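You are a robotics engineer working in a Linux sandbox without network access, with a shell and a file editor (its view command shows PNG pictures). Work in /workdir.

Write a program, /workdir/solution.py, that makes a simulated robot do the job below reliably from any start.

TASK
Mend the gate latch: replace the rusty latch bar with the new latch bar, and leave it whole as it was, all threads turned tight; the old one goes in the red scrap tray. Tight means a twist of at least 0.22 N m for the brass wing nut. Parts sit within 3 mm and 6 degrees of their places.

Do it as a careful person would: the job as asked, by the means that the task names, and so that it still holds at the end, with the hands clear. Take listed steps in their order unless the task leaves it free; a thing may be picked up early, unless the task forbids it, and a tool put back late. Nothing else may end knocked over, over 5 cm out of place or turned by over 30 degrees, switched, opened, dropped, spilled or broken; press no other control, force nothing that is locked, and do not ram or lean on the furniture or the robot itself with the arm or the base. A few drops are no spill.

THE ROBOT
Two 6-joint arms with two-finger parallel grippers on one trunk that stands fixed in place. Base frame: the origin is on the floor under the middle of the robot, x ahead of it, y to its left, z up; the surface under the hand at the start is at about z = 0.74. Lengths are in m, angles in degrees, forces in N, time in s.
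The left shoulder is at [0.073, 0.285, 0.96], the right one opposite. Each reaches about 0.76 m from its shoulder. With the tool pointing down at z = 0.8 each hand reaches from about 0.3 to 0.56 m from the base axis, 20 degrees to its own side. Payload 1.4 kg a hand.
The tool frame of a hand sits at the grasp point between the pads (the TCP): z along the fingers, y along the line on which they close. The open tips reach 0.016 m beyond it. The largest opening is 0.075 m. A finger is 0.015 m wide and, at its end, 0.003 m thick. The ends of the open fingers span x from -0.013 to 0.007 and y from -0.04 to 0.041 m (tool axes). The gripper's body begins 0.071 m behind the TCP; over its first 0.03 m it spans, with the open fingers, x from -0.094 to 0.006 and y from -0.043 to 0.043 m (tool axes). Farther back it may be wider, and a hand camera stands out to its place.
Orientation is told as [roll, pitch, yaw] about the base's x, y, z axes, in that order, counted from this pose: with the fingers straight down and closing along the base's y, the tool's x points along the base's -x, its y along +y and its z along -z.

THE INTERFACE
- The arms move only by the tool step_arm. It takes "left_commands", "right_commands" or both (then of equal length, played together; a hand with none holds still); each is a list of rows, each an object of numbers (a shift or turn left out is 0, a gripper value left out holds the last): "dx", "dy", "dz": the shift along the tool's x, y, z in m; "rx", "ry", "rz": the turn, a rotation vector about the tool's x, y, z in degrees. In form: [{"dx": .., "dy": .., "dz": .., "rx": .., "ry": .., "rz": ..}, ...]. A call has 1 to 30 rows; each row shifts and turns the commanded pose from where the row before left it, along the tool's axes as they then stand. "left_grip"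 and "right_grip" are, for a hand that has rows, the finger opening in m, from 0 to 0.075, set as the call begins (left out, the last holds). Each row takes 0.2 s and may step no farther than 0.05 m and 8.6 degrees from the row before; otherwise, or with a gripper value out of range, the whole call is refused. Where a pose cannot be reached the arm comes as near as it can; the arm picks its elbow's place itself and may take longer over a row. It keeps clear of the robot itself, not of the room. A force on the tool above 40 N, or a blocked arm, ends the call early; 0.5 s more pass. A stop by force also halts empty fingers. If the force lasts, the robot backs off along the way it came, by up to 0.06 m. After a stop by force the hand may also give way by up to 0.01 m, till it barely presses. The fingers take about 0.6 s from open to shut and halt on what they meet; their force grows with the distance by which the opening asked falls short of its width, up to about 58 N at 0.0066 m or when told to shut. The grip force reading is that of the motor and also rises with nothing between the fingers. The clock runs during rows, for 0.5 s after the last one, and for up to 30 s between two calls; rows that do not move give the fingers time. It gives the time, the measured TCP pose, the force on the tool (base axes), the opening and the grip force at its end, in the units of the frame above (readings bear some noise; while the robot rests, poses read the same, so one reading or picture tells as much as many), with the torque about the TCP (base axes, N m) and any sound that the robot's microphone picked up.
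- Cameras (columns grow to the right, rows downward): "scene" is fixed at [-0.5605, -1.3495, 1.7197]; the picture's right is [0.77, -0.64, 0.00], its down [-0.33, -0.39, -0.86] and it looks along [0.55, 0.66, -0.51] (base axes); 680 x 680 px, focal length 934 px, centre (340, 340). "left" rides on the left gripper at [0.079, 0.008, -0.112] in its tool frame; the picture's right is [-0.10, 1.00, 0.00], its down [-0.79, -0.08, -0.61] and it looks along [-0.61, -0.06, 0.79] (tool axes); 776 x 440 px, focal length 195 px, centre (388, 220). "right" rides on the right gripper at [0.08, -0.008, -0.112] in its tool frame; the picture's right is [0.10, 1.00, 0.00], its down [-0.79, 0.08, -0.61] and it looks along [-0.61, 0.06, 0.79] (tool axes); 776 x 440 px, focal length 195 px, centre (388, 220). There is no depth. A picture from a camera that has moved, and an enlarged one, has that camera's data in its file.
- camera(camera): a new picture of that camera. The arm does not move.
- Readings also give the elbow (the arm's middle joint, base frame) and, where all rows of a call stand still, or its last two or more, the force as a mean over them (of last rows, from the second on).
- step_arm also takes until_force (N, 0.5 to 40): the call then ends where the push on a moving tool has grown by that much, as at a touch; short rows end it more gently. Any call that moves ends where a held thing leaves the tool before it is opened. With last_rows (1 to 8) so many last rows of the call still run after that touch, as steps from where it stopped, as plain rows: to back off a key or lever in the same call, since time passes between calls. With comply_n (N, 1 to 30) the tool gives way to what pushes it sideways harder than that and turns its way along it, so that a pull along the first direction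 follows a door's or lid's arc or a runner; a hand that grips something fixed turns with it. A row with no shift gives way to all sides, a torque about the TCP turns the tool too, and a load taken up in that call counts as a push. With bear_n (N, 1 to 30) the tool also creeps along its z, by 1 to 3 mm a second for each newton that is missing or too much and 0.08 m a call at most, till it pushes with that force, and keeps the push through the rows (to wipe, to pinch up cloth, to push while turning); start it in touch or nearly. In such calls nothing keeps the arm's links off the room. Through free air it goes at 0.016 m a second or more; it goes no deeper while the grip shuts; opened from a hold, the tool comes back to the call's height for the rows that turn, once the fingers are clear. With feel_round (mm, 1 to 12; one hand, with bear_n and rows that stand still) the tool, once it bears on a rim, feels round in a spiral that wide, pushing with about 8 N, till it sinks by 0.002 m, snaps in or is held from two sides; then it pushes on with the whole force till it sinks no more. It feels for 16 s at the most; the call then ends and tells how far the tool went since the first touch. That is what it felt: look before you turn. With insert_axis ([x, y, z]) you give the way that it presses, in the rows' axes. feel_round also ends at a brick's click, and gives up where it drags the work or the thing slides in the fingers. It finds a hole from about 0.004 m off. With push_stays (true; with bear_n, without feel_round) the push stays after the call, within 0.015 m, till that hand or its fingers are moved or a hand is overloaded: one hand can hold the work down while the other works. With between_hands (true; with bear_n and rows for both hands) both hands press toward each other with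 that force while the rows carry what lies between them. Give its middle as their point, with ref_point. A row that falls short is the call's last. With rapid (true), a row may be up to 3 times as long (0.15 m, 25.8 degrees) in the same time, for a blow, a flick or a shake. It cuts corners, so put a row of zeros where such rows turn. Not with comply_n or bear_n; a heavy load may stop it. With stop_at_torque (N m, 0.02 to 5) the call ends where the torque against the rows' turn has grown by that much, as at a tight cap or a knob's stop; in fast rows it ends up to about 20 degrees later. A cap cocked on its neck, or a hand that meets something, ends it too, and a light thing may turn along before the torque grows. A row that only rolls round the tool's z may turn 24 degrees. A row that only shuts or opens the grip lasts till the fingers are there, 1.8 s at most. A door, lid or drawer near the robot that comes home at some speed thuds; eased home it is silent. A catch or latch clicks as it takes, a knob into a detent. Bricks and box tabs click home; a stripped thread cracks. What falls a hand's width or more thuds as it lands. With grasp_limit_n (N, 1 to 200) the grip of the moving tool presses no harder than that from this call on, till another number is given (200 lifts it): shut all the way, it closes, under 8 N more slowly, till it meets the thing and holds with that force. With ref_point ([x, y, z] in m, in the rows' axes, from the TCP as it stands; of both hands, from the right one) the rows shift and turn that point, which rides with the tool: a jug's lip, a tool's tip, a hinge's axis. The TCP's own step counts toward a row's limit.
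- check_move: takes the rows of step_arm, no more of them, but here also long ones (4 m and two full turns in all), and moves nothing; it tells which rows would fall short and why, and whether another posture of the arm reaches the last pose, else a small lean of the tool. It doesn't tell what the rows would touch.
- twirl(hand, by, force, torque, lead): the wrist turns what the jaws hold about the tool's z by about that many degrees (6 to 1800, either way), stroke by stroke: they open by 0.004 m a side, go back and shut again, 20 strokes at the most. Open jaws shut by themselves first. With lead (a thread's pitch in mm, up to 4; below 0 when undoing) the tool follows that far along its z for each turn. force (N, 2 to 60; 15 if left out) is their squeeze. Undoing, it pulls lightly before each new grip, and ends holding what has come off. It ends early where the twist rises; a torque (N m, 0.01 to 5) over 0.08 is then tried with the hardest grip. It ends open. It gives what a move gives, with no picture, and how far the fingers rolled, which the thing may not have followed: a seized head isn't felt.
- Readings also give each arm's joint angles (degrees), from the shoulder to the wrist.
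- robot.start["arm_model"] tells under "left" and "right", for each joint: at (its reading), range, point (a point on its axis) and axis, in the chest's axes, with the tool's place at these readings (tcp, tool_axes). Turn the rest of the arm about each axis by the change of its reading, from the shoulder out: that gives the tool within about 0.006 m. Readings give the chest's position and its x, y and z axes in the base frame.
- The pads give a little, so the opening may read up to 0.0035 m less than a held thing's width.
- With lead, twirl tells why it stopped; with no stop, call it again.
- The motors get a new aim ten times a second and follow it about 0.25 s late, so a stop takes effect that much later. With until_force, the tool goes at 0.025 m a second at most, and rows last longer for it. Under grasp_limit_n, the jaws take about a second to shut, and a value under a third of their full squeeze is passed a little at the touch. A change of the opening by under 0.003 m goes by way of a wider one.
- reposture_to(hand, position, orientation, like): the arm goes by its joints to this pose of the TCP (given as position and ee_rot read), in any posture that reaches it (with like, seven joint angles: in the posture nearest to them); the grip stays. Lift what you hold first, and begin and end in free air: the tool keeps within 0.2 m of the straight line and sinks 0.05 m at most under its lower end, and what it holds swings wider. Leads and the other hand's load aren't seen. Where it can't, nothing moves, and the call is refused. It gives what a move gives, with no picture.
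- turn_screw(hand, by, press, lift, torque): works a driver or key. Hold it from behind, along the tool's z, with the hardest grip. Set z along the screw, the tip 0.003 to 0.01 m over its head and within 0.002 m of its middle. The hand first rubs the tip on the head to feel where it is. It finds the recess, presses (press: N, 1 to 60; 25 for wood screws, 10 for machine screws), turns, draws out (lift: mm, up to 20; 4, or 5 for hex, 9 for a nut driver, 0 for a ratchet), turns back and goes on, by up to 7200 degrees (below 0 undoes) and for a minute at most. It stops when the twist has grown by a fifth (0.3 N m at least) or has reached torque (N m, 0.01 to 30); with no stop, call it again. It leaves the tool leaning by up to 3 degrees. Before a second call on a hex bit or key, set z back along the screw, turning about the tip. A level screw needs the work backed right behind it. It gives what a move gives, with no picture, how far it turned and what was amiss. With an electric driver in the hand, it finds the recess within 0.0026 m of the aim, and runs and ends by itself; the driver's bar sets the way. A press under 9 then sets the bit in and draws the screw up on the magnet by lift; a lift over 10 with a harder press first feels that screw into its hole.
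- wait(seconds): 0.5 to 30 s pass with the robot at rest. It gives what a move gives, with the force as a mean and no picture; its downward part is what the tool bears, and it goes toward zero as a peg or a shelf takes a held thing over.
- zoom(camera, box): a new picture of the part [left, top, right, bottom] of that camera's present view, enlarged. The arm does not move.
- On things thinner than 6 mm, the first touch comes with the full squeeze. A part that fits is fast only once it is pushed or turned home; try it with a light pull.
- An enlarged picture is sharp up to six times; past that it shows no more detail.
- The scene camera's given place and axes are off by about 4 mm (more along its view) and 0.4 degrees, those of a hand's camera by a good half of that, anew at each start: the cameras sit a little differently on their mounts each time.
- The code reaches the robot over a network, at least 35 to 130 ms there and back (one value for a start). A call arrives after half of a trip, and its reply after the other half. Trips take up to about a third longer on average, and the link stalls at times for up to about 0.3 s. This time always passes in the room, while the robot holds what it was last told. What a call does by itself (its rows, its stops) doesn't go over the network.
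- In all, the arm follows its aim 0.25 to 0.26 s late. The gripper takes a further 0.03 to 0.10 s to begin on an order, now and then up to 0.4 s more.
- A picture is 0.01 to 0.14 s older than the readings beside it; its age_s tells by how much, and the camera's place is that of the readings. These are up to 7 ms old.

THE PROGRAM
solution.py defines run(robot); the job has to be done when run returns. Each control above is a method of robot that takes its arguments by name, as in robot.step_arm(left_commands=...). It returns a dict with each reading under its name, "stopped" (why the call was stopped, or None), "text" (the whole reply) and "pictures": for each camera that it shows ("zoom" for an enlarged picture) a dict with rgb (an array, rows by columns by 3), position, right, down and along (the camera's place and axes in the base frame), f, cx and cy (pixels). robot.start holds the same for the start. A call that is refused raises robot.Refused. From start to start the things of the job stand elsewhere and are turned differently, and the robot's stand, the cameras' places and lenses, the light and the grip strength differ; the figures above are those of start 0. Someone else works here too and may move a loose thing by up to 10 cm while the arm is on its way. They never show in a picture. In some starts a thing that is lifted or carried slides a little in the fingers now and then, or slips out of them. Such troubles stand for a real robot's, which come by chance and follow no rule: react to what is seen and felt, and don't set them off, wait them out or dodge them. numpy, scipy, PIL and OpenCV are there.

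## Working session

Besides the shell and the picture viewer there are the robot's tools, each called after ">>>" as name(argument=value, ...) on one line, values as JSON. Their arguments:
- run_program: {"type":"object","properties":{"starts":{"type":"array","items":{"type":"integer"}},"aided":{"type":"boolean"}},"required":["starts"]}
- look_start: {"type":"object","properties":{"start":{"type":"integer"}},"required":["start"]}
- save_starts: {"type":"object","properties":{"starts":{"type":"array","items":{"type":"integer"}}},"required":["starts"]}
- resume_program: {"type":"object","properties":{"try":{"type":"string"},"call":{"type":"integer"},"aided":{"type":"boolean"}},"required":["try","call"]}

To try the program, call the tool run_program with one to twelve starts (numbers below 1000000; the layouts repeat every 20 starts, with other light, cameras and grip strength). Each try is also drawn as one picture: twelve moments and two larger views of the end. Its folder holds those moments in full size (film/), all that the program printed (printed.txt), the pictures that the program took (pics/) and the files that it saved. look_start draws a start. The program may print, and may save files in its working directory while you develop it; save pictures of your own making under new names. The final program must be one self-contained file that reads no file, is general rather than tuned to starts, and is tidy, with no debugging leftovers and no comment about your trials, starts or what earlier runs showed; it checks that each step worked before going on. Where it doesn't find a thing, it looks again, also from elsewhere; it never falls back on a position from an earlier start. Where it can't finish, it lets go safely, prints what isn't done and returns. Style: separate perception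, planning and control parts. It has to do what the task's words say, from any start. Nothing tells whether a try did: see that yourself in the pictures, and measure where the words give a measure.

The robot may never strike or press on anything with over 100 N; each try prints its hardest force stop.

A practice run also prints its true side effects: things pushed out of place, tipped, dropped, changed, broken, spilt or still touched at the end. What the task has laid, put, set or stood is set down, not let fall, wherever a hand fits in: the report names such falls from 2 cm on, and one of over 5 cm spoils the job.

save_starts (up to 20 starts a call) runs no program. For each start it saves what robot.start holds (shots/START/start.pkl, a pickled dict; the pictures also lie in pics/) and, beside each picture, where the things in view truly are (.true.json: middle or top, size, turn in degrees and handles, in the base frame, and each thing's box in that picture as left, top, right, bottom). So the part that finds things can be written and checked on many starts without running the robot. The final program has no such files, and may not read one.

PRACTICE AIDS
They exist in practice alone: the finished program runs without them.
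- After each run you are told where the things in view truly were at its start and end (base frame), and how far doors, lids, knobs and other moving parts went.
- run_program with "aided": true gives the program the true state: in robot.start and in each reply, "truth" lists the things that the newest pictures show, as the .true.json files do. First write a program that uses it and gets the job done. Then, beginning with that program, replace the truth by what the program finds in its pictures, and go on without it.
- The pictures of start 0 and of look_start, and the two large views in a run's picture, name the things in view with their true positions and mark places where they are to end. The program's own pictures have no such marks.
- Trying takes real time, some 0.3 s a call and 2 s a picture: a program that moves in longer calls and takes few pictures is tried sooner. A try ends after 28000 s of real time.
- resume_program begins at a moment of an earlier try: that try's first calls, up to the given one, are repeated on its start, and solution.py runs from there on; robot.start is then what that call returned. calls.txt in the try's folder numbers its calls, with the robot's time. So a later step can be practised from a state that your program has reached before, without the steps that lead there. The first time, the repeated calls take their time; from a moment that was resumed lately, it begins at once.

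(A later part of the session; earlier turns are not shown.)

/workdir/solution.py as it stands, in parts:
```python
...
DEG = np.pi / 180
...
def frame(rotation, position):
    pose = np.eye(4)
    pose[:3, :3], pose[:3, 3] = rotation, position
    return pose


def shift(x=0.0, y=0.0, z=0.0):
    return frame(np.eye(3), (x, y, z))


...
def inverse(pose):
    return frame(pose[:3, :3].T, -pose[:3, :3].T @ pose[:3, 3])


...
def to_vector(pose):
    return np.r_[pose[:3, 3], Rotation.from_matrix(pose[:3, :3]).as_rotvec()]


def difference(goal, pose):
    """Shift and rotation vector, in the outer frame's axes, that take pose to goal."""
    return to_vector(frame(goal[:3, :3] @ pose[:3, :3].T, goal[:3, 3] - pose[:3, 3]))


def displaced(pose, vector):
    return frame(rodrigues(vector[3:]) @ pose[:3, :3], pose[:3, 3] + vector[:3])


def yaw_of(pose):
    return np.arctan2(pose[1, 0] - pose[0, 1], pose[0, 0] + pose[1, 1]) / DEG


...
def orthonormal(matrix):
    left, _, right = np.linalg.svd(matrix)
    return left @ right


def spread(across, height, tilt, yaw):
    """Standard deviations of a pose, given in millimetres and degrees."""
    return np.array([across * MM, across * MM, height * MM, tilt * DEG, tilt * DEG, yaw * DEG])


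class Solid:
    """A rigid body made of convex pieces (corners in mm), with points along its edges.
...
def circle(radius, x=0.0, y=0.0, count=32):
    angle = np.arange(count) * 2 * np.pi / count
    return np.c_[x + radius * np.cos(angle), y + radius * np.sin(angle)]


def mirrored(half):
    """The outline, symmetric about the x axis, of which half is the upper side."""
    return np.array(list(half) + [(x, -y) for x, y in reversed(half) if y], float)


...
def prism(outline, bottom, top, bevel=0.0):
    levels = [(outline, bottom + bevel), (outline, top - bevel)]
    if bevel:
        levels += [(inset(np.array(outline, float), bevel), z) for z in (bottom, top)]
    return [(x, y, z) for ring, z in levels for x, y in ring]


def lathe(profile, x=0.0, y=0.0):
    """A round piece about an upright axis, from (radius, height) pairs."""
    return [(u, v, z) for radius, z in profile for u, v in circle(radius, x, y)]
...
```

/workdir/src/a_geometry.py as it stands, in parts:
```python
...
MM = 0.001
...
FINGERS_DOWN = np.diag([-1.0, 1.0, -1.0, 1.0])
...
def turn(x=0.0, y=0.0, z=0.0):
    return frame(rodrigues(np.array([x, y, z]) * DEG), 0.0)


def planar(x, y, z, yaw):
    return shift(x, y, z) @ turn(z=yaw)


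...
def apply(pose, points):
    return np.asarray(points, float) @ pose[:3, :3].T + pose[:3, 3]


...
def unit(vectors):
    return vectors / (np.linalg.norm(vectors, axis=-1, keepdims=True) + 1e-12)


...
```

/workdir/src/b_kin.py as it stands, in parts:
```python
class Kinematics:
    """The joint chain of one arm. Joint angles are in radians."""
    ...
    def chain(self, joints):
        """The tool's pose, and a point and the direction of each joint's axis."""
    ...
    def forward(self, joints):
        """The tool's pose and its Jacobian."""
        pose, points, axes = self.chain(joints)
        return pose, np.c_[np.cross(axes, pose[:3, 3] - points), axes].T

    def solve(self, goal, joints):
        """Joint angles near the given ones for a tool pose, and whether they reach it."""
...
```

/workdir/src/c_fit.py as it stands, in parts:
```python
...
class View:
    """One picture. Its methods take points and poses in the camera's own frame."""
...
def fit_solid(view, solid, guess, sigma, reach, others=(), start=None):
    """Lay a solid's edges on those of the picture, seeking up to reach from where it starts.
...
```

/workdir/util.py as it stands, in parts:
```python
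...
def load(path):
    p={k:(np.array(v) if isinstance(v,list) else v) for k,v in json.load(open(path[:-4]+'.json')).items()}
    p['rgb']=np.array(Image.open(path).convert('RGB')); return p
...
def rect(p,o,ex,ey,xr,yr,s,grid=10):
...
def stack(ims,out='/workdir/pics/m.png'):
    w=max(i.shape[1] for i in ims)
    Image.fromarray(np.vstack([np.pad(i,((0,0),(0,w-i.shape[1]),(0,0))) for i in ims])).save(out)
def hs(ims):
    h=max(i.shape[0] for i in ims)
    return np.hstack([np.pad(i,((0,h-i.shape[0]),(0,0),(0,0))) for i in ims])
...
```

```bash
cd /workdir; cat > t8.py <<'E'
from pm import *
from scipy.optimize import least_squares
R=[r for s in(10,5) for r in pickle.load(open(f'runs/006_start{s}/res.pkl','rb'))]
print(set(r[6] for r in R)); R=[r for r in R if r[5] and 'body' in r[6] and r[5]<.269]
def cloud(w,p):
    h=w*500;L=[]
    seg=lambda a,b:L.extend(np.linspace(a,b,12))
    for s in(-1,1):
        seg((6,s*(h+3),16),(p[3],s*(h+p[4]),-58));seg((p[3],s*(h+p[4]),-58),(p[3],s*(h+p[4]),-70));seg((p[3],s*(h+p[4]),-58),(-94,s*(h+p[4]),-64));seg((p[3],s*(h+p[4]),-58),(p[3],0,-58))
        seg((p[5],s*p[6],-75),(-94,s*p[6],-75));seg((p[5],s*p[6],-75),(p[5],0,-75))
    seg((80,-8,-p[7]),(100,-8,-p[7]-10))
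    return np.array(L)*MM
def lim(r,p):
    w,yaw,lean,y,z,x,_=r; c=apply(planar(0,y,z,yaw)@turn(y=lean)@FINGERS_DOWN,cloud(w,p))/MM
    dz=np.maximum(np.maximum(c[:,2]-p[1],793-c[:,2]),0); ok=dz<p[2]
    return np.max(p[0]+np.sqrt(p[2]**2-dz[ok]**2)-c[ok,0])
p0=np.array([160,858,6,7,26,8,48,100.])
f=lambda p:np.r_[[lim(r,p)-(r[5]*1e3+2) for r in R],(p-p0)*.1]
best=min((least_squares(f,p0+np.random.randn(8)*2,loss='soft_l1',diff_step=1e-3) for k in range(8)),key=lambda r:r.cost)
print(best.x.round(1),np.median(abs(best.fun[:-8])),len(R))
for r,e in zip(R,best.fun):
    if abs(e)>4.5: print(np.round(r[:6],3).tolist(),round(e,1))
E
python3 t8.py
```

```text
{"the arm would meet the robot's body"}Traceback (most recent call last):
  File "/workdir/t8.py", line 19, in <module>
    best=min((least_squares(f,p0+np.random.randn(8)*2,loss='soft_l1',diff_step=1e-3) for k in range(8)),key=lambda r:r.cost)
  File "/workdir/t8.py", line 19, in <genexpr>
    best=min((least_squares(f,p0+np.random.randn(8)*2,loss='soft_l1',diff_step=1e-3) for k in range(8)),key=lambda r:r.cost)
              ~~~~~~~~~~~~~^^^^^^^^^^^^^^^^^^^^^^^^^^^^^^^^^^^^^^^^^^^^^^^^^^^^^^^^^
    return func(*args, **kwargs)
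    result = trf(vector_fun.fun, vector_fun.jac, x0, f0, J0, lb, ub, ftol, xtol,
                 gtol, max_nfev, x_scale, loss_function, tr_solver,
                 tr_options.copy(), verbose, callback=callback_wrapped)
    return trf_no_bounds(
        fun, jac, x0, f0, J0, ftol, xtol, gtol, max_nfev, x_scale,
        loss_function, tr_solver, tr_options, verbose, callback=callback)
    f_new = fun(x_new)
    self._update_fun()
    ~~~~~~~~~~~~~~~~^^
    self.f = self.fun_wrapped(xp_copy(self.x))
             ~~~~~~~~~~~~~~~~^^^^^^^^^^^^^^^^^
    return np.atleast_1d(self.fun(x))
                         ~~~~~~~~^^^
    return self.f(x, *self.args, **self.kwargs)
           ~~~~~~^^^^^^^^^^^^^^^^^^^^^^^^^^^^^^
  File "/workdir/t8.py", line 18, in <lambda>
    f=lambda p:np.r_[[lim(r,p)-(r[5]*1e3+2) for r in R],(p-p0)*.1]
                      ~~~^^^^^
  File "/workdir/t8.py", line 16, in lim
    return np.max(p[0]+np.sqrt(p[2]**2-dz[ok]**2)-c[ok,0])
           ~~~~~~^^^^^^^^^^^^^^^^^^^^^^^^^^^^^^^^^^^^^^^^^
    return _wrapreduction(a, np.maximum, 'max', axis, None, out,
                          keepdims=keepdims, initial=initial, where=where)
    return ufunc.reduce(obj, axis, dtype, out, **passkwargs)
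           ~~~~~~~~~~~~^^^^^^^^^^^^^^^^^^^^^^^^^^^^^^^^^^^^^
ValueError: zero-size array to reduction operation maximum which has no identity
```

```bash
cd /workdir; sed -i 's/ok=dz<p\[2\]/ok=dz<=abs(p[2])/' t8.py; python3 t8.py 2>&1 | tail -25
```

```text
    self._update_fun()
    ~~~~~~~~~~~~~~~~^^
    self.f = self.fun_wrapped(xp_copy(self.x))
             ~~~~~~~~~~~~~~~~^^^^^^^^^^^^^^^^^
    return np.atleast_1d(self.fun(x))
                         ~~~~~~~~^^^
    return self.f(x, *self.args, **self.kwargs)
           ~~~~~~^^^^^^^^^^^^^^^^^^^^^^^^^^^^^^
  File "/workdir/t8.py", line 18, in <lambda>
    f=lambda p:np.r_[[lim(r,p)-(r[5]*1e3+2) for r in R],(p-p0)*.1]
                      ~~~^^^^^
  File "/workdir/t8.py", line 16, in lim
    return np.max(p[0]+np.sqrt(p[2]**2-dz[ok]**2)-c[ok,0])
           ~~~~~~^^^^^^^^^^^^^^^^^^^^^^^^^^^^^^^^^^^^^^^^^
    return _wrapreduction(a, np.maximum, 'max', axis, None, out,
                          keepdims=keepdims, initial=initial, where=where)
    return ufunc.reduce(obj, axis, dtype, out, **passkwargs)
           ~~~~~~~~~~~~^^^^^^^^^^^^^^^^^^^^^^^^^^^^^^^^^^^^^
ValueError: zero-size array to reduction operation maximum which has no identity
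```

```bash
cd /workdir; sed -i 's/-c\[ok,0\])/-c[ok,0],initial=150)/' t8.py; python3 t8.py 2>&1 | tail -14 | cut -c1-150
```

```text
{"the arm would meet the robot's body"}
[133.6 854.  -28.2   5.3  24.9  -6.6  42.8 127.9] 1.0511965064764297 95
[0.075, 79.135, -10.0, -0.083, 0.83, 0.21] 4.7
[0.046, 22.927, -10.0, -0.19, 0.83, 0.202] -17.2
```

```bash
cd /workdir
cat > t9.py <<'E'
from pm import *
ims=[]
for s,H,f in((2,'right','shots/2/pics/000_scene.png'),(3,'left','shots/3/pics/000_scene.png')):
    d=pickle.load(open(f'shots/{s}/start.pkl','rb'));m=d['arm_model'][H];pt=np.array(m['point'])+[0,0,.96]
    e=unit((pt[6]-pt[0])*[1,1,0]); ims.append(rect(load(f),pt[6],e,np.array([0,0,1.]),(-360,130),(-150,190),1.6,20))
stack([hs(ims)])
E
python3 t9.py
```

```text
(no output)
```

View /workdir/pics/m.png

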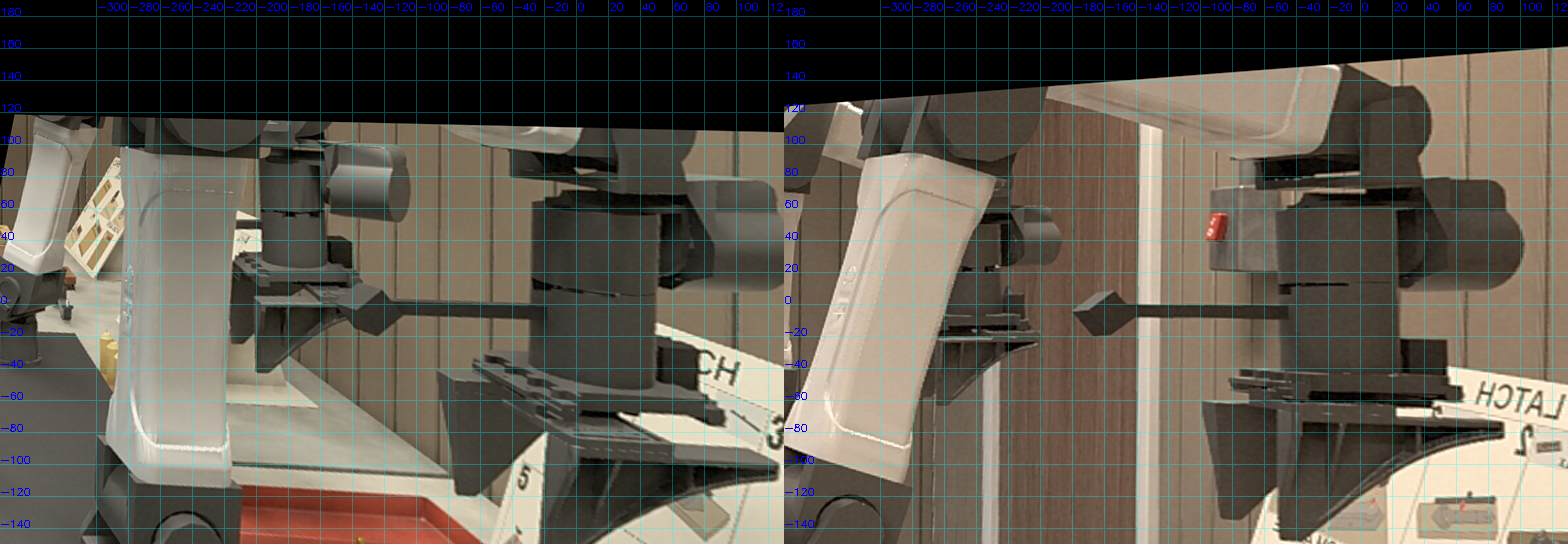

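```bash
cd /workdir; cat > src/b_models.py <<'E'
# ======================================================================================
# The things of the job. Each has its origin in its underside, with z up
# ======================================================================================

TABLE = 0.74
WOOD = 28 * MM
STUD_TOP = 63.4 * MM
STUDS = {"pivot": (-125, 0), "near": (55, -34), "far": (55, 34)}
KNOB = 100 * MM
TRAY_FLOOR = 4 * MM


def block(x0, x1, y0, y1, z0, z1):
    return list(itertools.product((x0, x1), (y0, y1), (z0, z1)))


def board_model():
    pieces = [prism(mirrored([(-164.9, 64.8), (164.9, 64.8)]), 0.6, 27.2, 0.9),
              prism(mirrored([(-158, 0), (-140, 26), (23, 26)]), 28, 30.9, 0.6),
              prism(mirrored([(19.9, 26), (40.1, 52), (70, 52), (110.1, 0)]), 28, 30.9, 0.6)]
    for name, (x, y) in STUDS.items():
        post = 37 if name == "pivot" else 46
        pieces += [prism(circle(10.9, x, y), 30.9, post),
                   lathe([(4, post), (4, 62.6), (3.2, STUD_TOP / MM)], x, y)]
    return Solid(pieces, spacing=4)


def bar_model():
    return Solid([prism(circle(15), 0, 8),
                  prism(mirrored([(8, 10.9), (241, 10.9), (245, 6.9)]), 0, 8, 0.6),
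                  prism(circle(7, 100), 8, 18.7),
                  lathe([(7, 18.4), (11, 19.9), (11, 32), (5.9, 37)], 100)],
                 [(0, 0, 8, 4.35, 1)], spacing=3)


def rosette_model():
    lobes = np.add.outer(np.arange(8) * 45, [-4, 4]).ravel() * DEG
    return Solid([prism(19.2 * np.c_[np.cos(lobes), np.sin(lobes)], 0, 8, 0.8)],
                 [(0, 0, 8, 4.35, 1)])


def strap_model():
    ends = [prism(circle(13, 0, y), 0, 8) for y in (-34, 34)]
    return Solid(ends + [prism(mirrored([(-8.95, 28), (8.95, 28)]), 0, 8, 0.6)],
                 [(0, y, 8, 4.35, 1) for y in (-34, 34)])


def nut_model():
    wing = [(7, 2.5), (13.75, 5.25), (17.85, 12), (16.7, 20), (12.2, 20.85), (6.5, 10.1)]
    wings = [[(side * x, y, z) for x, z, y in prism(wing, -2.06, 2.06, 0.4)] for side in (-1, 1)]
    return Solid([prism(circle(8.55), 0, 11.2)] + wings,
                 [(0, 0, 11.2, 4.15, 1), (0, 0, 0, 4.15, -1)], spacing=1.5)


def finger_model(side):
    levels = [[(5.1, 0, 15), (-6.3, 0, 15), (6.0, 2.45, 15), (-6.3, 2, 15)],
              [(5.9, 0.65, -11.4), (-29.5, 0.65, -11.4), (5.3, 7.75, -11.4), (-29.5, 3, -11.4)],
              [(5.4, 3.9, -57.5), (-45.8, 3.9, -57.5), (6.0, 26.2, -57.5), (-45.8, 5, -57.5)]]
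    return Solid([np.array(a + b) * (1, side, 1) for a, b in zip(levels, levels[1:])], spacing=1)


BOARD, BAR, ROSETTE, STRAP, NUT = (board_model(), bar_model(), rosette_model(), strap_model(),
                                   nut_model())
FINGERS = {side: finger_model(side) for side in (-1, 1)}
PALM = Solid([block(-94, 9, -66, 66, -220, -53)])
TRAY = Solid([block(-54.5, 54.5, -150, 150, 0, 29)], spacing=5)
LEAFLET = Solid([[(x, y + back, z) for x in (-210, 210) for y, z in ((-55, 0), (17, 297))
                  for back in (0, 1)]], spacing=6)
E
cat > src/d_scene.py <<'E'
class Calibration:
    """A Kalman filter for the board's place and for the errors of both arms' readings.

    Each arm has joint offsets, joint play, a passing error that fades as the arm moves away
    from where it last saw the board, and an error of its camera's mount."""

    SIDES = ("left", "right")
    PRIORS = {"offset": np.array([1.2, 1.2, 1.5, 2.5, 2.2, 2.2]) * DEG,
              "play": np.array([0.06, 0.03, 0.03, 0.03, 0.08, 0.08]) * DEG,
              "passing": np.array([0.08, 0.15, 0.2, 0.2, 0.12, 0.12]) * DEG,
              "mount": spread(1.8, 1.8, 0.15, 0.15)}
    FADE = 25 * DEG

    def __init__(self):
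        self.at, deviations = {}, [np.array([0.5, 0.5, 3.0])]
        for count, (side, name) in enumerate(itertools.product(self.SIDES, self.PRIORS)):
            self.at[side, name] = slice(3 + 6 * count, 9 + 6 * count)
            deviations.append(self.PRIORS[name])
        self.covariance = np.diag(np.concatenate(deviations) ** 2)
        self.state = np.zeros(len(self.covariance))
        self.last_joints = {side: np.zeros(6) for side in self.SIDES}
        for side in self.SIDES:
            self.state[self.at[side, "play"]] = np.array([0.15, 0, 0, 0, 0.05, 0.05]) * DEG

    @property
    def board(self):
        return planar(self.state[0], self.state[1], TABLE, self.state[2] / DEG)

    def reset_board(self, pose):
        self.state[:3] = pose[0, 3], pose[1, 3], yaw_of(pose) * DEG
        self.covariance[:3], self.covariance[:, :3] = 0.0, 0.0
        self.covariance[:3, :3] = np.diag([0.05, 0.05, 0.3]) ** 2

    def _fade(self, side, joints):
        return np.exp(-np.linalg.norm(joints - self.last_joints[side]) / self.FADE)

    def joint_error(self, side, joints, play):
        """True minus read joint angles; play tells which way each joint last moved."""
        offset, slack, passing = (self.state[self.at[side, name]]
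                                  for name in ("offset", "play", "passing"))
        return offset - slack * play + self._fade(side, joints) * passing

    def mount(self, arm):
        return displaced(arm.given_mount, self.state[self.at[arm.side, "mount"]])

    def camera(self, arm):
        return arm.pose @ self.mount(arm)

    def advance(self, arm):
        """Carry the passing error over to the arm's present posture."""
        where, fade = self.at[arm.side, "passing"], 0.9 * self._fade(arm.side, arm.joints)
        self.state[where] *= fade
        self.covariance[where] *= fade
        self.covariance[:, where] *= fade
        self.covariance[where, where] += (1 - fade ** 2) * np.diag(self.PRIORS["passing"] ** 2)
        self.last_joints[arm.side] = arm.joints

    def _slopes(self, predict):
        back, columns = inverse(predict()), []
        for index in range(len(self.state)):
            self.state[index] += 1e-5
            columns.append(to_vector(back @ predict()) / 1e-5)
            self.state[index] -= 1e-5
        return np.transpose(columns)

    def uncertainty(self, predict):
        slopes = self._slopes(predict)
        return np.sqrt(np.diag(slopes @ self.covariance @ slopes.T))

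    def update(self, predict, fit, gate=np.inf):
        """Take in a measurement of the pose that predict() gives, unless it is too far off."""
        noise = np.linalg.inv(fit.information + np.eye(6))
        noise += np.diag(spread(0.03, 0.05, 0.03, 0.02) ** 2)
        before = self.state.copy()
        for _ in range(2):
            slopes = self._slopes(predict)
            surprise = to_vector(inverse(predict()) @ fit.pose) + slopes @ (self.state - before)
            weight = np.linalg.inv(slopes @ self.covariance @ slopes.T + noise)
            gain = self.covariance @ slopes.T @ weight
            self.state = before + gain @ surprise
        self.surprise = np.sqrt(surprise @ weight @ surprise)
        if self.surprise > gate:
            self.state = before
            return False
        self.covariance -= gain @ slopes @ self.covariance
        self.covariance = (self.covariance + self.covariance.T) / 2
        return True
E
cat > src/g_arm.py <<'E'
# ======================================================================================
# Control
# ======================================================================================


class Trouble(Exception):
    """A step did not work."""


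class Arm:
    """One arm, driven in true poses: it makes up for its readings' errors and its friction."""

    FRICTION = np.array([0.25, 0.55, 0.5, 0.33, 0.2, 0.27]) * DEG
    STIFFNESS = np.array([80.0, 80.0, 80.0, 40.0, 10.0, 10.0])

    def __init__(self, robot, side, calibration):
        self.robot, self.side, self.calibration = robot, side, calibration
        start = robot.start
        chest = frame(orthonormal(np.transpose(start["chest axes"])), start["chest position"])
        self.kinematics = Kinematics(start["arm_model"][side], chest)
        self._read(start)
        self.given_mount = inverse(self.read_pose) @ View(start["pictures"][side]).read_pose
        self.command = self.joints
        self.play, self.drive, self.sag = np.zeros(6), np.zeros(6), np.zeros(6)
        self.friction = self.FRICTION.copy()
        self.aim = self.pose
        self.held = None

    def _read(self, reply):
        def reading(name):
            return np.array(reply[f"{self.side}_{name}"], float)

        rotation = Rotation.from_euler("xyz", reading("ee_rot"), degrees=True).as_matrix()
        self.read_pose = frame(rotation, reading("position")) @ FINGERS_DOWN
        listed = reading("joint angles")[Kinematics.JOINTS] * DEG
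        self.joints, _ = self.kinematics.solve(self.read_pose, listed)
        self.opening = float(reading("opening"))
        self.squeeze = float(reading("gripper_force"))
        self.force, self.torque = reading("wrist_force"), reading("ft_torque")

    @property
    def true_joints(self):
        return self.joints + self.calibration.joint_error(self.side, self.joints, self.play)

    @property
    def pose(self):
        return self.kinematics.chain(self.true_joints)[0]

    def to_readings(self, true_joints, play=0.0):
        rough = true_joints - self.calibration.joint_error(self.side, true_joints, play)
        return true_joints - self.calibration.joint_error(self.side, rough, play)

    def _send(self, commands, grip=None, **options):
        """Play joint commands as one call. Tells whether it ran as given."""
        poses = [self.kinematics.chain(joints)[0] for joints in [self.command] + commands]
        steps = [to_vector(inverse(a) @ b) / [1, 1, 1, DEG, DEG, DEG]
                 for a, b in zip(poses, poses[1:])]
        options[f"{self.side}_commands"] = [
            dict(zip(("dx", "dy", "dz", "rx", "ry", "rz"), step.round(7).tolist())) for step in steps]
        if grip is not None:
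            options[f"{self.side}_grip"] = float(grip)
        passed = self.joints
        reply = self.robot.step_arm(**options)
        self._read(reply)
        whole = not reply["stopped"] and "out of reach" not in reply["text"]
        for joints in commands[:-1] if whole else []:
            reached = np.clip(passed, joints - 2 * self.friction, joints + 2 * self.friction)
            self.play, passed = np.clip(self.play + (reached - passed) / PLAY, -1, 1), reached
        self.play = np.clip(self.play + (self.joints - passed) / PLAY, -1, 1)
        self.command = commands[-1] if whole else self.joints
        if not whole:
            self.aim = self.pose
        return whole

    def follow(self, poses, push=None, **options):
        """Run through true poses, one a row; push is a force to press with on the way."""
        true, _ = self.kinematics.solve(self.aim, self.true_joints)
        first, play, commands = true, self.play, []
        for pose in poses:
            previous, (true, reached) = true, self.kinematics.solve(pose, true)
            if not reached:
                raise Trouble("a pose is out of reach")
            play = np.clip(play + (true - previous) / (0.05 * DEG), -1, 1)
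            self.drive = np.clip(self.drive + (true - previous) / (0.08 * DEG), -1, 1)
            commands.append(self.to_readings(true, play) + self.sag + self.friction * self.drive)
            if push is not None:
                commands[-1] += self.kinematics.forward(true)[1][:3].T @ push / self.STIFFNESS
        self.aim = poses[-1]
        for index in range(0, len(commands), 30):
            if not self._send(commands[index:index + 30], **options):
                return False
        return True

    def hold_still(self, rows=1, **options):
        return self._send([self.command] * rows, **options)

    def _learn_friction(self, before):
        """Each joint that has just moved freely rests at one edge of its friction band."""
        moved = (self.joints - before) * self.drive > 0.05 * DEG
        excess = self.command - self.joints - self.sag - self.friction * self.drive
        stuck = excess * self.drive > 0
        excess = np.clip(excess, -0.4 * DEG, 0.4 * DEG) * ((moved | stuck) & (np.abs(self.drive) == 1))
        self.sag = np.clip(self.sag + 0.4 * excess, -2 * DEG, 2 * DEG)
        self.friction = np.clip(self.friction + 0.3 * excess * self.drive,
                                0.4 * self.FRICTION, 3 * self.FRICTION)

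    def miss(self, goal, points=((0.0, 0.0, 0.0),)):
        """How far the worst of some points of the tool is from its goal; height counts less."""
        gaps = (apply(goal, points) - apply(self.pose, points)) * [1, 1, 0.6]
        return np.linalg.norm(gaps, axis=1).max()

    def settle(self, goal, tolerance, points=((0.0, 0.0, 0.0),), tries=8):
        """Nudge the joints, each across its friction band, till the tool rests at goal."""
        target, _ = self.kinematics.solve(goal, self.true_joints)
        levers = np.linalg.norm(self.kinematics.forward(target)[1][:3], axis=0) + 0.05
        self.aim = goal
        for _ in range(tries):
            if self.miss(goal, points) < tolerance:
                return True
            error, before = target - self.true_joints, self.joints
            self.drive = np.sign(error) * (np.abs(error) * levers > 0.35 * tolerance)
            wanted = np.where(self.drive, self.to_readings(target, self.drive), self.joints)
            self._send([wanted + self.sag + self.friction * self.drive])
            self._learn_friction(before)
        return self.miss(goal, points) < tolerance

    def move(self, goals, tolerance=None, stride=0.03, **options):
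        """Go along straight lines through free air."""
        poses = interpolate([self.aim] + list(goals), stride)
        before = self.joints
        if not self.follow(poses, **options):
            raise Trouble("the arm was stopped on its way")
        self._learn_friction(before)
        if tolerance:
            self.settle(goals[-1], tolerance)
E
cat > src/f_plan.py <<'E'
# ======================================================================================
# Planning
# ======================================================================================

PLAY = 0.15 * DEG


def hand_angles(pose):
    """Roll, lean and yaw of a tool pose."""
    return Rotation.from_matrix((pose @ FINGERS_DOWN)[:3, :3]).as_euler("xyz", degrees=True)


def hand_pose(position, angles):
    rotation = Rotation.from_euler("xyz", angles, degrees=True).as_matrix()
    return frame(rotation, position) @ FINGERS_DOWN


def interpolate(poses, stride=0.03, swing=6.5):
    """Evenly spaced tool poses after the first; a level load stays level between them."""
    path = []
    for start, end in zip(poses, poses[1:]):
        way, angles = end[:3, 3] - start[:3, 3], hand_angles(start)
        change = hand_angles(end) - angles
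        count = int(max(np.linalg.norm(way) / stride, np.linalg.norm(change) / swing)) + 1
        path += [hand_pose(start[:3, 3] + share * way, angles + share * change)
                 for share in np.arange(1, count + 1) / count]
    return path
E
cat > dev.py <<'E'
import pickle as _pk, time as _time, traceback as _tb
np.set_printoptions(suppress=True, linewidth=170, precision=2)
U = np.array([1e3] * 3 + [1 / DEG] * 3)
class Spy:
    def __init__(s, robot):
        s.r, s.start, s.Refused, s.log, s.n, s.clock = robot, robot.start, robot.Refused, [], 0, 0
    def __getattr__(s, name):
        def call(**kw):
            o = getattr(s.r, name)(**kw); s.n += 1; s.last = o
            s.clock = o.get('clock', s.clock)
            s.log.append((name, kw, {k: v for k, v in o.items() if k != 'pictures'}))
            if name in ('step_arm', 'twirl', 'wait'):
                ex = [l for l in o['text'].split('\n') if not l.startswith(('left_', 'right_', 'chest', 'clock', 'left joints', 'right joints'))]
                if ex: print(f'  [{s.n}] !!', ex)
            return o
        return call
E
cat > exp1.py <<'E'
def run(robot):
    robot=Spy(robot)
    try: go(robot)
    except Exception: print(_tb.format_exc())
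    _pk.dump(robot.log,open('log.pkl','wb')); print(' \n'*900)
def setup(robot):
    global cal,arms,T
    T={t['name']:t for t in robot.start['truth']}
    cal=Calibration(); arms={s:Arm(robot,s,cal) for s in cal.SIDES}
    cal.reset_board(planar(*T['latch board']['centre'][:2],TABLE,T['latch board']['yaw']))
ASM=[(BAR,shift(-.125,0,.037)),(ROSETTE,shift(-.125,0,.045)),(STRAP,shift(.055,0,.046)),(NUT,shift(-.125,0,.053)),(NUT,shift(.055,-.034,.054)),(NUT,shift(.055,.034,.054))]
def look(a,box=(208,50,568,254),fingers=False):
    v=View(a.robot.zoom(camera=a.side,box=list(box))['pictures']['zoom'])
    if fingers:
        for s in(-1,1):
            pr=lambda:inverse(cal.mount(a))@shift(y=s*a.opening/2)
            f=fit_solid(v,FINGERS[s],pr(),spread(2,2,.2,.2),.005,[(PALM,inverse(cal.mount(a)))]); cal.update(pr,f)
        print('mount',cal.state[cal.at[a.side,'mount']]*U,f.support)
    M=inverse(cal.mount(a)); v.blinds=[(FINGERS[s],M@shift(y=s*a.opening/2),.8*MM) for s in(-1,1)]+[(PALM,M,0)]
    cal.advance(a); pr=lambda:inverse(cal.camera(a))@cal.board
    g=pr(); sg=cal.uncertainty(pr); big=sg[:3].max()>.003
    fs=[fit_solid(v,BOARD,g,3*sg,.008 if big else .004,[(s,shift(x,y)@g@A) for s,A in ASM],shift(x,y)@g) for x in((-.012,0,.012) if big else (0,)) for y in((-.012,0,.012) if big else (0,))]
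    f=max(fs,key=lambda f:f.support)
    f=fit_solid(v,BOARD,g,3*sg,.002,[(s,f.pose@A) for s,A in ASM],f.pose)
    b=inverse(cal.board)@a.pose; cal.update(pr,f); v.pose=cal.camera(a)
    print(f'[{a.robot.n}] look {f.support:.2f} {f.count} z={cal.surprise:.1f}',difference(inverse(cal.board)@a.pose,b)*U)
    return v
def go(robot):
    setup(robot); a=arms['right']; l=arms['left']
    l.move([hand_pose((.28,.3,.95),(0,0,0))])
    seat=lambda:cal.board@shift(.055,-.034,.054)
    def G(h,yaw): return seat()@shift(z=h+.010)@turn(z=90+yaw)@FINGERS_DOWN@shift(.002,0,-.0095)
    def nut(v,h,yaw):
        f=fit_solid(v,NUT,inverse(v.pose)@seat()@planar(0,0,h,yaw),spread(.5,3,1,10),.003); d=to_vector(inverse(seat())@v.pose@f.pose)*U
        print('   nut',round(f.support,2),d); return d[2]*MM,d[5]
    def st(tag,g): print(f'[{robot.n}] {robot.clock}',tag,difference(a.pose,g)*U,a.force,a.torque,a.opening,a.squeeze)
    a.move([G(.07,0)],grip=.046); look(a,fingers=True)
    for yaw in (80,0,-80):
        a.move([G(.028,yaw)]); look(a)
        for k in range(7):
            st('settle',G(.028,yaw))
            if a.settle(G(.028,yaw),.0004,tries=1): break
        st('settled',G(.028,yaw)); nut(look(a),0,0)
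    a.move([G(.028,0)],.001); look(a); a.move([G(0,0)],.001,stride=.01); look(a); st('down',G(0,0))
    h,y=0,0
    def stroke(y0,y1,h0,h1,**k):
        n=int(abs(y1-y0)/7)+1
        a.follow([G(h0+(h1-h0)*t,y0+(y1-y0)*t) for t in np.arange(1,n+1)/n],**k)
    own=T['latch board']['yaw']<-85
    if own:
        for k in range(9):
            a.hold_still(grip=0.); st('shut',G(h,y))
            stroke(y,100,h,h+.001); st('turned',G(h,100))
            a.hold_still(grip=.046); h,y=nut(look(a),h+.0007,100)
            stroke(100,y-180,h,h); y-=180; a.settle(G(h,y),.001); st('back',G(h,y))
    else:
        for k in range(4):
            o=robot.twirl(hand='right',by=-360,force=40,lead=-2.); a._read(o); a.command=a.joints; st('twirl',G(0,0)); v=look(a); print([t for t in robot.last['truth'] if 'nut' in t['name'] and abs(t['centre'][0]-seat()[0,3])+abs(t['centre'][1]-seat()[1,3])<.03])
E
cat > mk.sh <<'E'
cd /workdir; (for f in src/*.py "$@"; do cat $f; echo; echo; done) > solution.py; python3 -c "import solution"
E
sh mk.sh dev.py exp1.py
```

```text
(no output)
```

>>> run_program(starts=[6,17], aided=true)

```text
start 6: the program ran to its end; ended at 172 s after 94 calls; force stops 0; side effects: none; picture: runs/007_start6/film.png
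truly, at the start (base frame, m): latch board middle [0.35, -0.102, 0.772], turned -88.0 degrees; new latch bar middle [0.411, -0.385, 0.758], turned -138.0 degrees; iron rosette middle [0.344, 0.023, 0.789], turned -88.0 degrees; guide strap middle [0.352, -0.157, 0.79], turned 2.0 degrees; brass wing nut middle [0.344, 0.023, 0.803], turned -88.0 degrees; brass wing nut middle [0.318, -0.158, 0.805], turned -88.0 degrees; brass wing nut middle [0.386, -0.155, 0.805], turned -88.0 degrees; rusty latch bar middle [0.349, -0.092, 0.795], turned -88.0 degrees; red scrap tray top [0.44, 0.165, 0.744], turned -90.0 degrees; red scrap tray middle [0.44, 0.165, 0.755], turned -90.0 degrees; gate latch leaflet middle [0.608, -0.131, 0.888], turned -85.0 degrees; beeswax candle middle [0.335, 0.414, 0.783], turned -90.0 degrees; beeswax candle middle [0.335, 0.462, 0.783], turned -90.0 degrees; brass spacer middle [0.205, 0.45, 0.757], turned -90.0 degrees; beeswax candle middle [0.335, 0.51, 0.783], turned -90.0 degrees
truly, at the end (base frame, m): latch board middle [0.35, -0.102, 0.772], turned -88.0 degrees; new latch bar middle [0.411, -0.385, 0.758], turned -138.0 degrees; iron rosette middle [0.345, 0.023, 0.789], turned -88.0 degrees; guide strap middle [0.352, -0.157, 0.79], turned 2.0 degrees; brass wing nut middle [0.345, 0.023, 0.803], turned -87.0 degrees; brass wing nut middle [0.318, -0.158, 0.81], turned 12.0 degrees; brass wing nut middle [0.386, -0.155, 0.805], turned -87.0 degrees; rusty latch bar middle [0.35, -0.092, 0.795], turned -88.0 degrees; red scrap tray top [0.44, 0.165, 0.744], turned -90.0 degrees; beeswax candle middle [0.335, 0.414, 0.783], turned -90.0 degrees; beeswax candle middle [0.335, 0.462, 0.783], turned -90.0 degrees; brass spacer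 middle [0.205, 0.45, 0.757], turned -90.0 degrees; beeswax candle middle [0.335, 0.51, 0.783], turned -90.0 degrees; gate latch leaflet middle [0.608, -0.131, 0.888], turned -85.0 degrees; red scrap tray middle [0.44, 0.165, 0.755], turned -90.0 degrees; iron ball middle [0.205, 0.535, 0.76], turned -90.0 degrees
0.1  -0.2  -0.49] [ 3.8  0.  -0.6] [ 0.09  0.14 -0.04] 0.0347 52.0
[84] look 0.94 190 z=1.0 [ 0.04  0.01 -0.01 -0.01  0.   -0.07]
   nut 0.97 [ 0.24  0.09  5.35  0.03  0.06 99.69]
[88] 156.9 back [ 0.19  0.17 -0.94 -0.03 -0.18 -0.09] [-2.4 -1.2  0.8] [0.05 0.   0.03] 0.0456 0.1
[89] 157.9 shut [-0.62  0.31 -1.06  0.11 -0.06  0.04] [-0.3 -0.4  1.5] [-0.02  0.    0.01] 0.0347 51.9
[90] 163.7 turned [ 0.04 -0.18  1.   -0.   -0.19 -0.35] [ 6.   3.  -1.3] [-0.24  0.64 -0.08] 0.0347 51.9
[92] look 0.93 190 z=0.3 [-0.03  0.02 -0.06  0.    0.    0.01]
   nut 0.98 [-0.07 -0.06  5.49  0.01  0.01 99.76]
[94] 171.5 back [-0.31  0.57  0.41 -0.1   0.12  0.11] [0.4 0.5 1.1] [-0.02  0.04  0.01] 0.0456 0.1

start 17: the program ran to its end; ended at 294 s after 42 calls; force stops 0; side effects: none; picture: runs/007_start17/film.png
truly, at the start (base frame, m): latch board middle [0.408, -0.137, 0.772], turned -82.0 degrees; new latch bar middle [0.404, -0.405, 0.758], turned 23.0 degrees; iron rosette middle [0.39, -0.013, 0.789], turned -82.0 degrees; guide strap middle [0.415, -0.192, 0.79], turned 8.0 degrees; brass wing nut middle [0.39, -0.013, 0.803], turned -82.0 degrees; brass wing nut middle [0.382, -0.196, 0.805], turned -82.0 degrees; brass wing nut middle [0.449, -0.187, 0.805], turned -82.0 degrees; rusty latch bar middle [0.406, -0.127, 0.795], turned -82.0 degrees; red scrap tray top [0.44, 0.115, 0.744], turned -90.0 degrees; red scrap tray middle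 [0.44, 0.115, 0.755], turned -90.0 degrees; gate latch leaflet middle [0.625, -0.198, 0.888], turned -89.0 degrees; beeswax candle middle [0.335, 0.364, 0.783], turned -90.0 degrees; beeswax candle middle [0.335, 0.412, 0.783], turned -90.0 degrees; brass spacer middle [0.205, 0.4, 0.757], turned -90.0 degrees; beeswax candle middle [0.335, 0.46, 0.783], turned -90.0 degrees
truly, at the end (base frame, m): latch board middle [0.408, -0.137, 0.772], turned -82.0 degrees; new latch bar middle [0.404, -0.405, 0.758], turned 23.0 degrees; iron rosette middle [0.39, -0.013, 0.789], turned -82.0 degrees; guide strap middle [0.415, -0.191, 0.79], turned 7.0 degrees; brass wing nut middle [0.39, -0.013, 0.803], turned -82.0 degrees; brass wing nut middle [0.381, -0.196, 0.806], turned 144.0 degrees; brass wing nut middle [0.449, -0.187, 0.805], turned -83.0 degrees; rusty latch bar middle [0.406, -0.127, 0.795], turned -82.0 degrees; red scrap tray top [0.44, 0.115, 0.744], turned -90.0 degrees; beeswax candle middle [0.335, 0.364, 0.783], turned -90.0 degrees; beeswax candle middle [0.335, 0.412, 0.783], turned -90.0 degrees; gate latch leaflet middle [0.625, -0.198, 0.888], turned -89.0 degrees; brass spacer middle [0.205, 0.4, 0.757], turned -90.0 degrees; beeswax candle middle [0.335, 0.46, 0.783], turned -90.0 degrees; beeswax candle middle [0.335, 0.508, 0.783], turned -90.0 degrees; iron ball middle [0.205, 0.485, 0.76], turned -90.0 degrees
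7 -28.56  -3.74  -0.58   9.2  105.79] [-1.1 -0.9  5.4] [ 0.14 -0.09 -0.03] 0.0745 0.0
[40] look 0.95 163 z=2.5 [ 1.16 -0.26  0.09  0.02 -0.09 -0.3 ]
[{'name': 'brass wing nut', 'centre': [0.382, -0.196, 0.806], 'size': [0.036, 0.017, 0.021], 'yaw': 126.0, 'tilt': 0, 'foot_top_z': [0.795, 0.816]}]
  [41] !! ['fingers rolled: 0.0', 'strokes: 0', 'stopped: the grip shut on nothing']
[41] 293.8 twirl [ 21.02 -11.37  -2.28  -2.06  -1.29 -37.63] [1.9 0.3 3.3] [0.01 0.02 0.01] 0.0032 33.2
[42] look 0.99 186 z=2.7 [ 1.68 -0.41 -0.18 -0.02 -0.07 -0.21]
[{'name': 'brass wing nut', 'centre': [0.381, -0.196, 0.806], 'size': [0.036, 0.017, 0.021], 'yaw': 144.0, 'tilt': 0, 'foot_top_z': [0.795, 0.816]}]
```

```bash
cd /workdir; grep -v '^ $' runs/007_start6/printed.txt | sed 's/  */ /g' | cut -c1-150; grep -v '^ $' runs/007_start17/printed.txt | sed 's/  */ /g' | tail -17 | cut -c1-330
```

```text
mount [-0.85 1.54 -0.22 0.14 0.06 -0.03] 0.9528454861925679
[3] look 0.98 314 z=0.7 [ 5.33 -0.8 0.46 -1.68 -0.85 0.16]
[5] look 0.96 154 z=2.3 [ 1.38 0.75 -0.98 0.13 -0.13 0.1 ]
[5] 6.5 settle [ 0.72 -3. -1.57 -0.26 -0.21 0.15] [ 0.5 0.1 -1.1] [-0.05 -0.01 -0.01] 0.0459 0.0
[6] 7.6 settle [-0.96 -0.28 -0.16 -0.2 0.11 0.14] [-3.3 -2.7 0.2] [-0.03 -0.05 -0.02] 0.0459 0.0
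[7] 8.4 settle [ 1.77 1.41 0.53 0.22 -0.46 -0.04] [-0.6 -0.9 -1. ] [-0.02 -0.02 0. ] 0.0459 0.2
[8] 9.2 settle [-1.91 -1.25 -0.79 -0.12 0.6 -0.02] [-1.4 0.6 0.3] [ 0.01 -0.03 -0.03] 0.0459 0.0
[9] 10.0 settle [ 0.66 -0.32 0.56 -0.16 -0.14 -0.16] [ 0.8 -0.2 -2.4] [0.01 0.04 0.01] 0.0459 0.1
[10] 10.9 settled [ 0.05 0.35 -0.09 0.1 0.07 0.04] [ 0.9 -1.2 -0.8] [0.06 0.01 0.03] 0.0459 0.0
[11] look 0.96 160 z=0.7 [-0.08 -0.05 -0.22 -0.02 0.05 -0.01]
 nut 0.89 [-0.52 0.13 -0.76 0.77 0.93 -0.97]
[13] look 0.98 288 z=0.7 [ 0.03 -0.44 0.09 -0.1 -0.03 -0.11]
[13] 14.3 settle [-0.45 0.52 -0.33 -0.02 0.18 -0.17] [2. 1.3 0. ] [-0.03 0.01 0.04] 0.0459 0.0
[14] 15.2 settled [ 0.05 -0.13 -0.42 -0.02 0.18 -0.1 ] [ 1.2 1.2 -1.1] [0.02 0.04 0. ] 0.0459 0.0
[15] look 0.98 289 z=0.4 [-0.03 -0.06 0.08 0.01 -0.01 -0. ]
 nut 0.91 [ 0.01 -0.46 1.11 -0.2 0.01 0.26]
[17] look 0.97 178 z=1.1 [-0.44 0.4 0.71 0.1 0.12 -0.08]
[17] 18.8 settle [ 1.01 0.93 1.93 0.01 -0.22 0.17] [ 4.8 -0.2 -1.9] [0.05 0.03 0.02] 0.0459 0.1
[18] 19.8 settle [-0.34 -0.09 -0.77 0.06 -0.11 0.07] [-1. -0.1 0.7] [-0.01 0.02 -0.05] 0.0459 0.0
[19] 20.6 settle [-0.75 -0.34 -0.98 -0.11 0.26 0.13] [-0.1 0. 0.1] [0. 0. 0.02] 0.0459 0.1
[20] 21.4 settle [ 1.09 0.31 0.7 0.08 -0.21 -0.22] [ 0.7 0.3 -1. ] [-0.01 0. 0.03] 0.0459 0.1
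[21] 22.2 settle [-1.17 -0.55 -0.42 -0.09 0.17 0.19] [0.1 0. 1.5] [ 0. -0.02 -0.01] 0.0459 0.0
[22] 23.0 settle [ 0.41 0.12 0.2 0.08 -0.21 -0.05] [ 0.5 -0.1 0. ] [-0.03 0.05 0.01] 0.0459 0.0
[23] 23.8 settle [ 0.56 -0.04 0.44 -0.02 -0.12 -0.07] [-1. -0.6 -0.4] [-0.03 0. -0.05] 0.0459 0.1
[24] 24.6 settled [-0.33 -0.1 -0.54 0.01 0.08 -0.03] [0.8 0.1 0.7] [-0.02 0.01 0. ] 0.0459 0.0
[25] look 0.97 173 z=1.2 [ 0.07 0.17 0.25 0.01 -0.03 -0.05]
 nut 0.83 [ 0.36 0.15 -0.36 0.11 -0.82 0.24]
[27] look 0.98 291 z=0.7 [ 0.51 -0.15 0.03 -0.05 -0.07 -0.03]
[29] look 0.97 229 z=0.8 [-0.15 -0.34 -0.08 -0.05 0.04 0.05]
[29] 29.4 down [-0.36 0.18 0.45 0.07 0.06 0.16] [2. 0.6 0.8] [-0.01 0. 0.01] 0.0459 0.0
[30] 31.1 shut [-0.55 0.12 0.27 -0.01 0.07 0.21] [ 0.4 -0.4 1.7] [ 0.07 0.01 -0.06] 0.0347 52.0
[31] 34.7 turned [-0.11 0.56 1.36 -0.07 0.08 -0.44] [2. 1.2 0.8] [ 0.15 -0.15 -0.06] 0.0347 51.6
[33] look 0.93 182 z=1.9 [ 1.09 0.37 -0.64 -0.03 -0.14 -0.09]
 nut 0.97 [ 0.15 0.03 0.95 0.47 0.07 99.04]
[39] 46.1 back [ 0.29 0.15 0.42 -0.06 -0.1 -0.06] [ 1. -0.1 0.9] [0.01 0.06 0.02] 0.0456 0.1
[40] 47.5 shut [-0.95 0.03 0.39 -0.04 0.11 0.06] [ 1.2 0.1 -0.4] [-0.01 0.08 0.02] 0.0347 51.7
[41] 53.4 turned [ 0.35 -0.55 1.91 0.1 -0.05 -0.44] [3.3 1.1 0.6] [ 0.05 0.07 -0.05] 0.0347 52.4
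[43] look 0.94 186 z=0.9 [-0.14 -0.15 0.07 -0.03 0.03 0.02]
 nut 0.97 [ 0.06 0.06 1.4 0.35 0.05 99.58]
[47] 62.8 back [0.32 0.24 1.29 0.03 0.05 0.06] [ 0.4 0. -1.5] [-0.04 -0.01 0.03] 0.0456 0.0
[48] 64.3 shut [-0.27 0.09 1.89 -0.02 0.24 0.09] [ 0. 0. -0.7] [0.01 0.04 0.01] 0.0347 51.4
[49] 70.1 turned [ 0.34 -0.32 3.34 -0.01 -0.01 -0.4 ] [1.5 0.3 1.3] [ 0.11 0.06 -0.05] 0.0347 52.2
[51] look 0.94 184 z=1.9 [ 0.61 -0.07 -0.13 -0.03 -0.08 -0.08]
 nut 0.96 [ 0.05 0.07 2.14 0.44 0.12 99.28]
[56] 80.4 back [-0.49 -0.32 -0.64 0.04 -0.06 -0.15] [-1.9 -0.8 0.7] [ 0.03 0. -0.03] 0.0456 0.1
[57] 81.4 shut [-0.62 -0.35 -0.61 0.02 0.04 -0.12] [-0.4 0.2 -0.4] [-0.02 0.06 -0.05] 0.0347 52.3
[58] 87.2 turned [ 0.33 -0.51 1.17 -0.18 -0.02 -0.67] [ 3.1 0.1 -0.3] [ 0.14 -0.01 -0.04] 0.0347 51.9
[60] look 0.94 184 z=1.1 [-0.24 -0.12 -0.01 -0.02 0.02 0.03]
 nut 0.96 [ 0.18 0.11 2.85 0.41 0.08 99.5 ]
[62] 95.1 back [ 0.65 0.08 0.21 0.15 -0.13 0.06] [ 0.4 0.7 -0.2] [0.01 0.01 0.02] 0.0456 0.1
[63] 96.6 shut [-0.55 -0.27 -0.12 0.08 0.16 0.15] [0.7 1.1 0.3] [-0.05 0.02 0. ] 0.0347 52.1
[64] 102.4 turned [ 0.24 -0.31 1.81 -0.09 0.1 -0.92] [ 1.9 -1.4 -1.3] [ 0.11 -0.1 -0.04] 0.0347 52.1
[66] look 0.94 186 z=0.4 [ 0.02 -0.01 -0.08 -0.02 0. -0. ]
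 nut 0.98 [ 0.03 0. 3.32 0.34 0.21 98.77]
[68] 110.5 back [ 0.47 0.86 0.2 0.11 -0.06 0.19] [1. 0.8 1.3] [-0.04 0.02 -0.02] 0.0456 0.0
[69] 112.0 shut [-0.84 0.42 -0.34 0.04 0.23 0.09] [-0.7 0.1 2.6] [-0.04 0. 0. ] 0.0347 52.2
[70] 117.8 turned [ 0.22 -0.73 1.48 -0.05 0.02 -0.81] [ 2. 0.1 -1.8] [ 0.15 -0.19 -0.05] 0.0347 52.1
[72] look 0.94 189 z=0.5 [ 0.08 -0.02 -0.04 -0.01 -0.01 -0.03]
 nut 0.97 [ 0.15 0.05 4.03 0.15 0.07 98.93]
[74] 125.6 back [-0.07 0.16 0.08 -0.03 -0.18 -0.06] [-0.5 -0.8 0.9] [0.01 0. 0.07] 0.0456 0.0
[75] 126.5 shut [-0.74 0.17 -0.19 -0. 0.02 -0.07] [-2.6 -0.9 1.9] [-0.08 -0.15 -0.02] 0.0347 52.0
[76] 132.4 turned [ 0.12 -0.32 1.38 -0.22 -0.01 -0.43] [ 2. 0.3 -0.8] [ 0.09 -0.1 -0.05] 0.0347 52.1
[78] look 0.94 189 z=0.8 [ 0.1 -0.06 0.03 0. -0.03 0.04]
 nut 0.96 [ 0.2 0.14 4.81 0.19 0.07 99.6 ]
[80] 140.2 back [ 0.11 -0.11 -0.5 0.03 -0.07 -0.06] [-2.2 -0.3 1.8] [ 0. -0.03 -0.02] 0.0456 0.0
[81] 141.7 shut [-0.4 -0.46 -0.26 -0.1 0.12 -0.11] [-2. -0.9 -0.3] [ 0. -0.07 -0.01] 0.0347 51.9
[82] 147.5 turned [ 0.19 -0.26 1.9 -0.1 -0.2 -0.49] [ 3.8 0. -0.6] [ 0.09 0.14 -0.04] 0.0347 52.0
[84] look 0.94 190 z=1.0 [ 0.04 0.01 -0.01 -0.01 0. -0.07]
 nut 0.97 [ 0.24 0.09 5.35 0.03 0.06 99.69]
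[88] 156.9 back [ 0.19 0.17 -0.94 -0.03 -0.18 -0.09] [-2.4 -1.2 0.8] [0.05 0. 0.03] 0.0456 0.1
[89] 157.9 shut [-0.62 0.31 -1.06 0.11 -0.06 0.04] [-0.3 -0.4 1.5] [-0.02 0. 0.01] 0.0347 51.9
[90] 163.7 turned [ 0.04 -0.18 1. -0. -0.19 -0.35] [ 6. 3. -1.3] [-0.24 0.64 -0.08] 0.0347 51.9
[92] look 0.93 190 z=0.3 [-0.03 0.02 -0.06 0. 0. 0.01]
 nut 0.98 [-0.07 -0.06 5.49 0.01 0.01 99.76]
[94] 171.5 back [-0.31 0.57 0.41 -0.1 0.12 0.11] [0.4 0.5 1.1] [-0.02 0.04 0.01] 0.0456 0.1

 [35] !! ['fingers rolled: -110.0', 'strokes: 2', 'stopped: the grip shut on nothing']
[35] 85.5 twirl [ 3.08 5.93 -2.76 0.15 -0.66 67.57] [1.4 0.7 1.3] [0. 0.1 0. ] 0.0148 32.5
[36] look 0.96 135 z=1.2 [ 0.3 0.24 -0.8 0.01 -0.07 -0. ]
[{'name': 'brass wing nut', 'centre': [0.381, -0.196, 0.805], 'size': [0.036, 0.017, 0.021], 'yaw': 57.0, 'tilt': 0, 'foot_top_z': [0.795, 0.816]}]
 [37] !! ['fingers rolled: -113.0', 'strokes: 4']
[37] 166.5 twirl [ 0.54 -14.42 -5.54 -1.22 4.32 89.42] [ 0. -0.6 0.2] [ 0.03 0.03 -0.07] 0.075 0.1
[38] look 0.92 147 z=4.0 [ 2.26 0.04 -0.07 0.05 -0.16 -0.28]
[{'name': 'brass wing nut', 'centre': [0.381, -0.196, 0.806], 'size': [0.036, 0.017, 0.021], 'yaw': 109.0, 'tilt': 0, 'foot_top_z': [0.795, 0.816]}]
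 [39] !! ['fingers rolled: -62.0', 'strokes: 2']
[39] 235.0 twirl [-12.37 -28.56 -3.74 -0.58 9.2 105.79] [-1.1 -0.9 5.4] [ 0.14 -0.09 -0.03] 0.0745 0.0
[40] look 0.95 163 z=2.5 [ 1.16 -0.26 0.09 0.02 -0.09 -0.3 ]
[{'name': 'brass wing nut', 'centre': [0.382, -0.196, 0.806], 'size': [0.036, 0.017, 0.021], 'yaw': 126.0, 'tilt': 0, 'foot_top_z': [0.795, 0.816]}]
 [41] !! ['fingers rolled: 0.0', 'strokes: 0', 'stopped: the grip shut on nothing']
[41] 293.8 twirl [ 21.02 -11.37 -2.28 -2.06 -1.29 -37.63] [1.9 0.3 3.3] [0.01 0.02 0.01] 0.0032 33.2
[42] look 0.99 186 z=2.7 [ 1.68 -0.41 -0.18 -0.02 -0.07 -0.21]
[{'name': 'brass wing nut', 'centre': [0.381, -0.196, 0.806], 'size': [0.036, 0.017, 0.021], 'yaw': 144.0, 'tilt': 0, 'foot_top_z': [0.795, 0.816]}]
```

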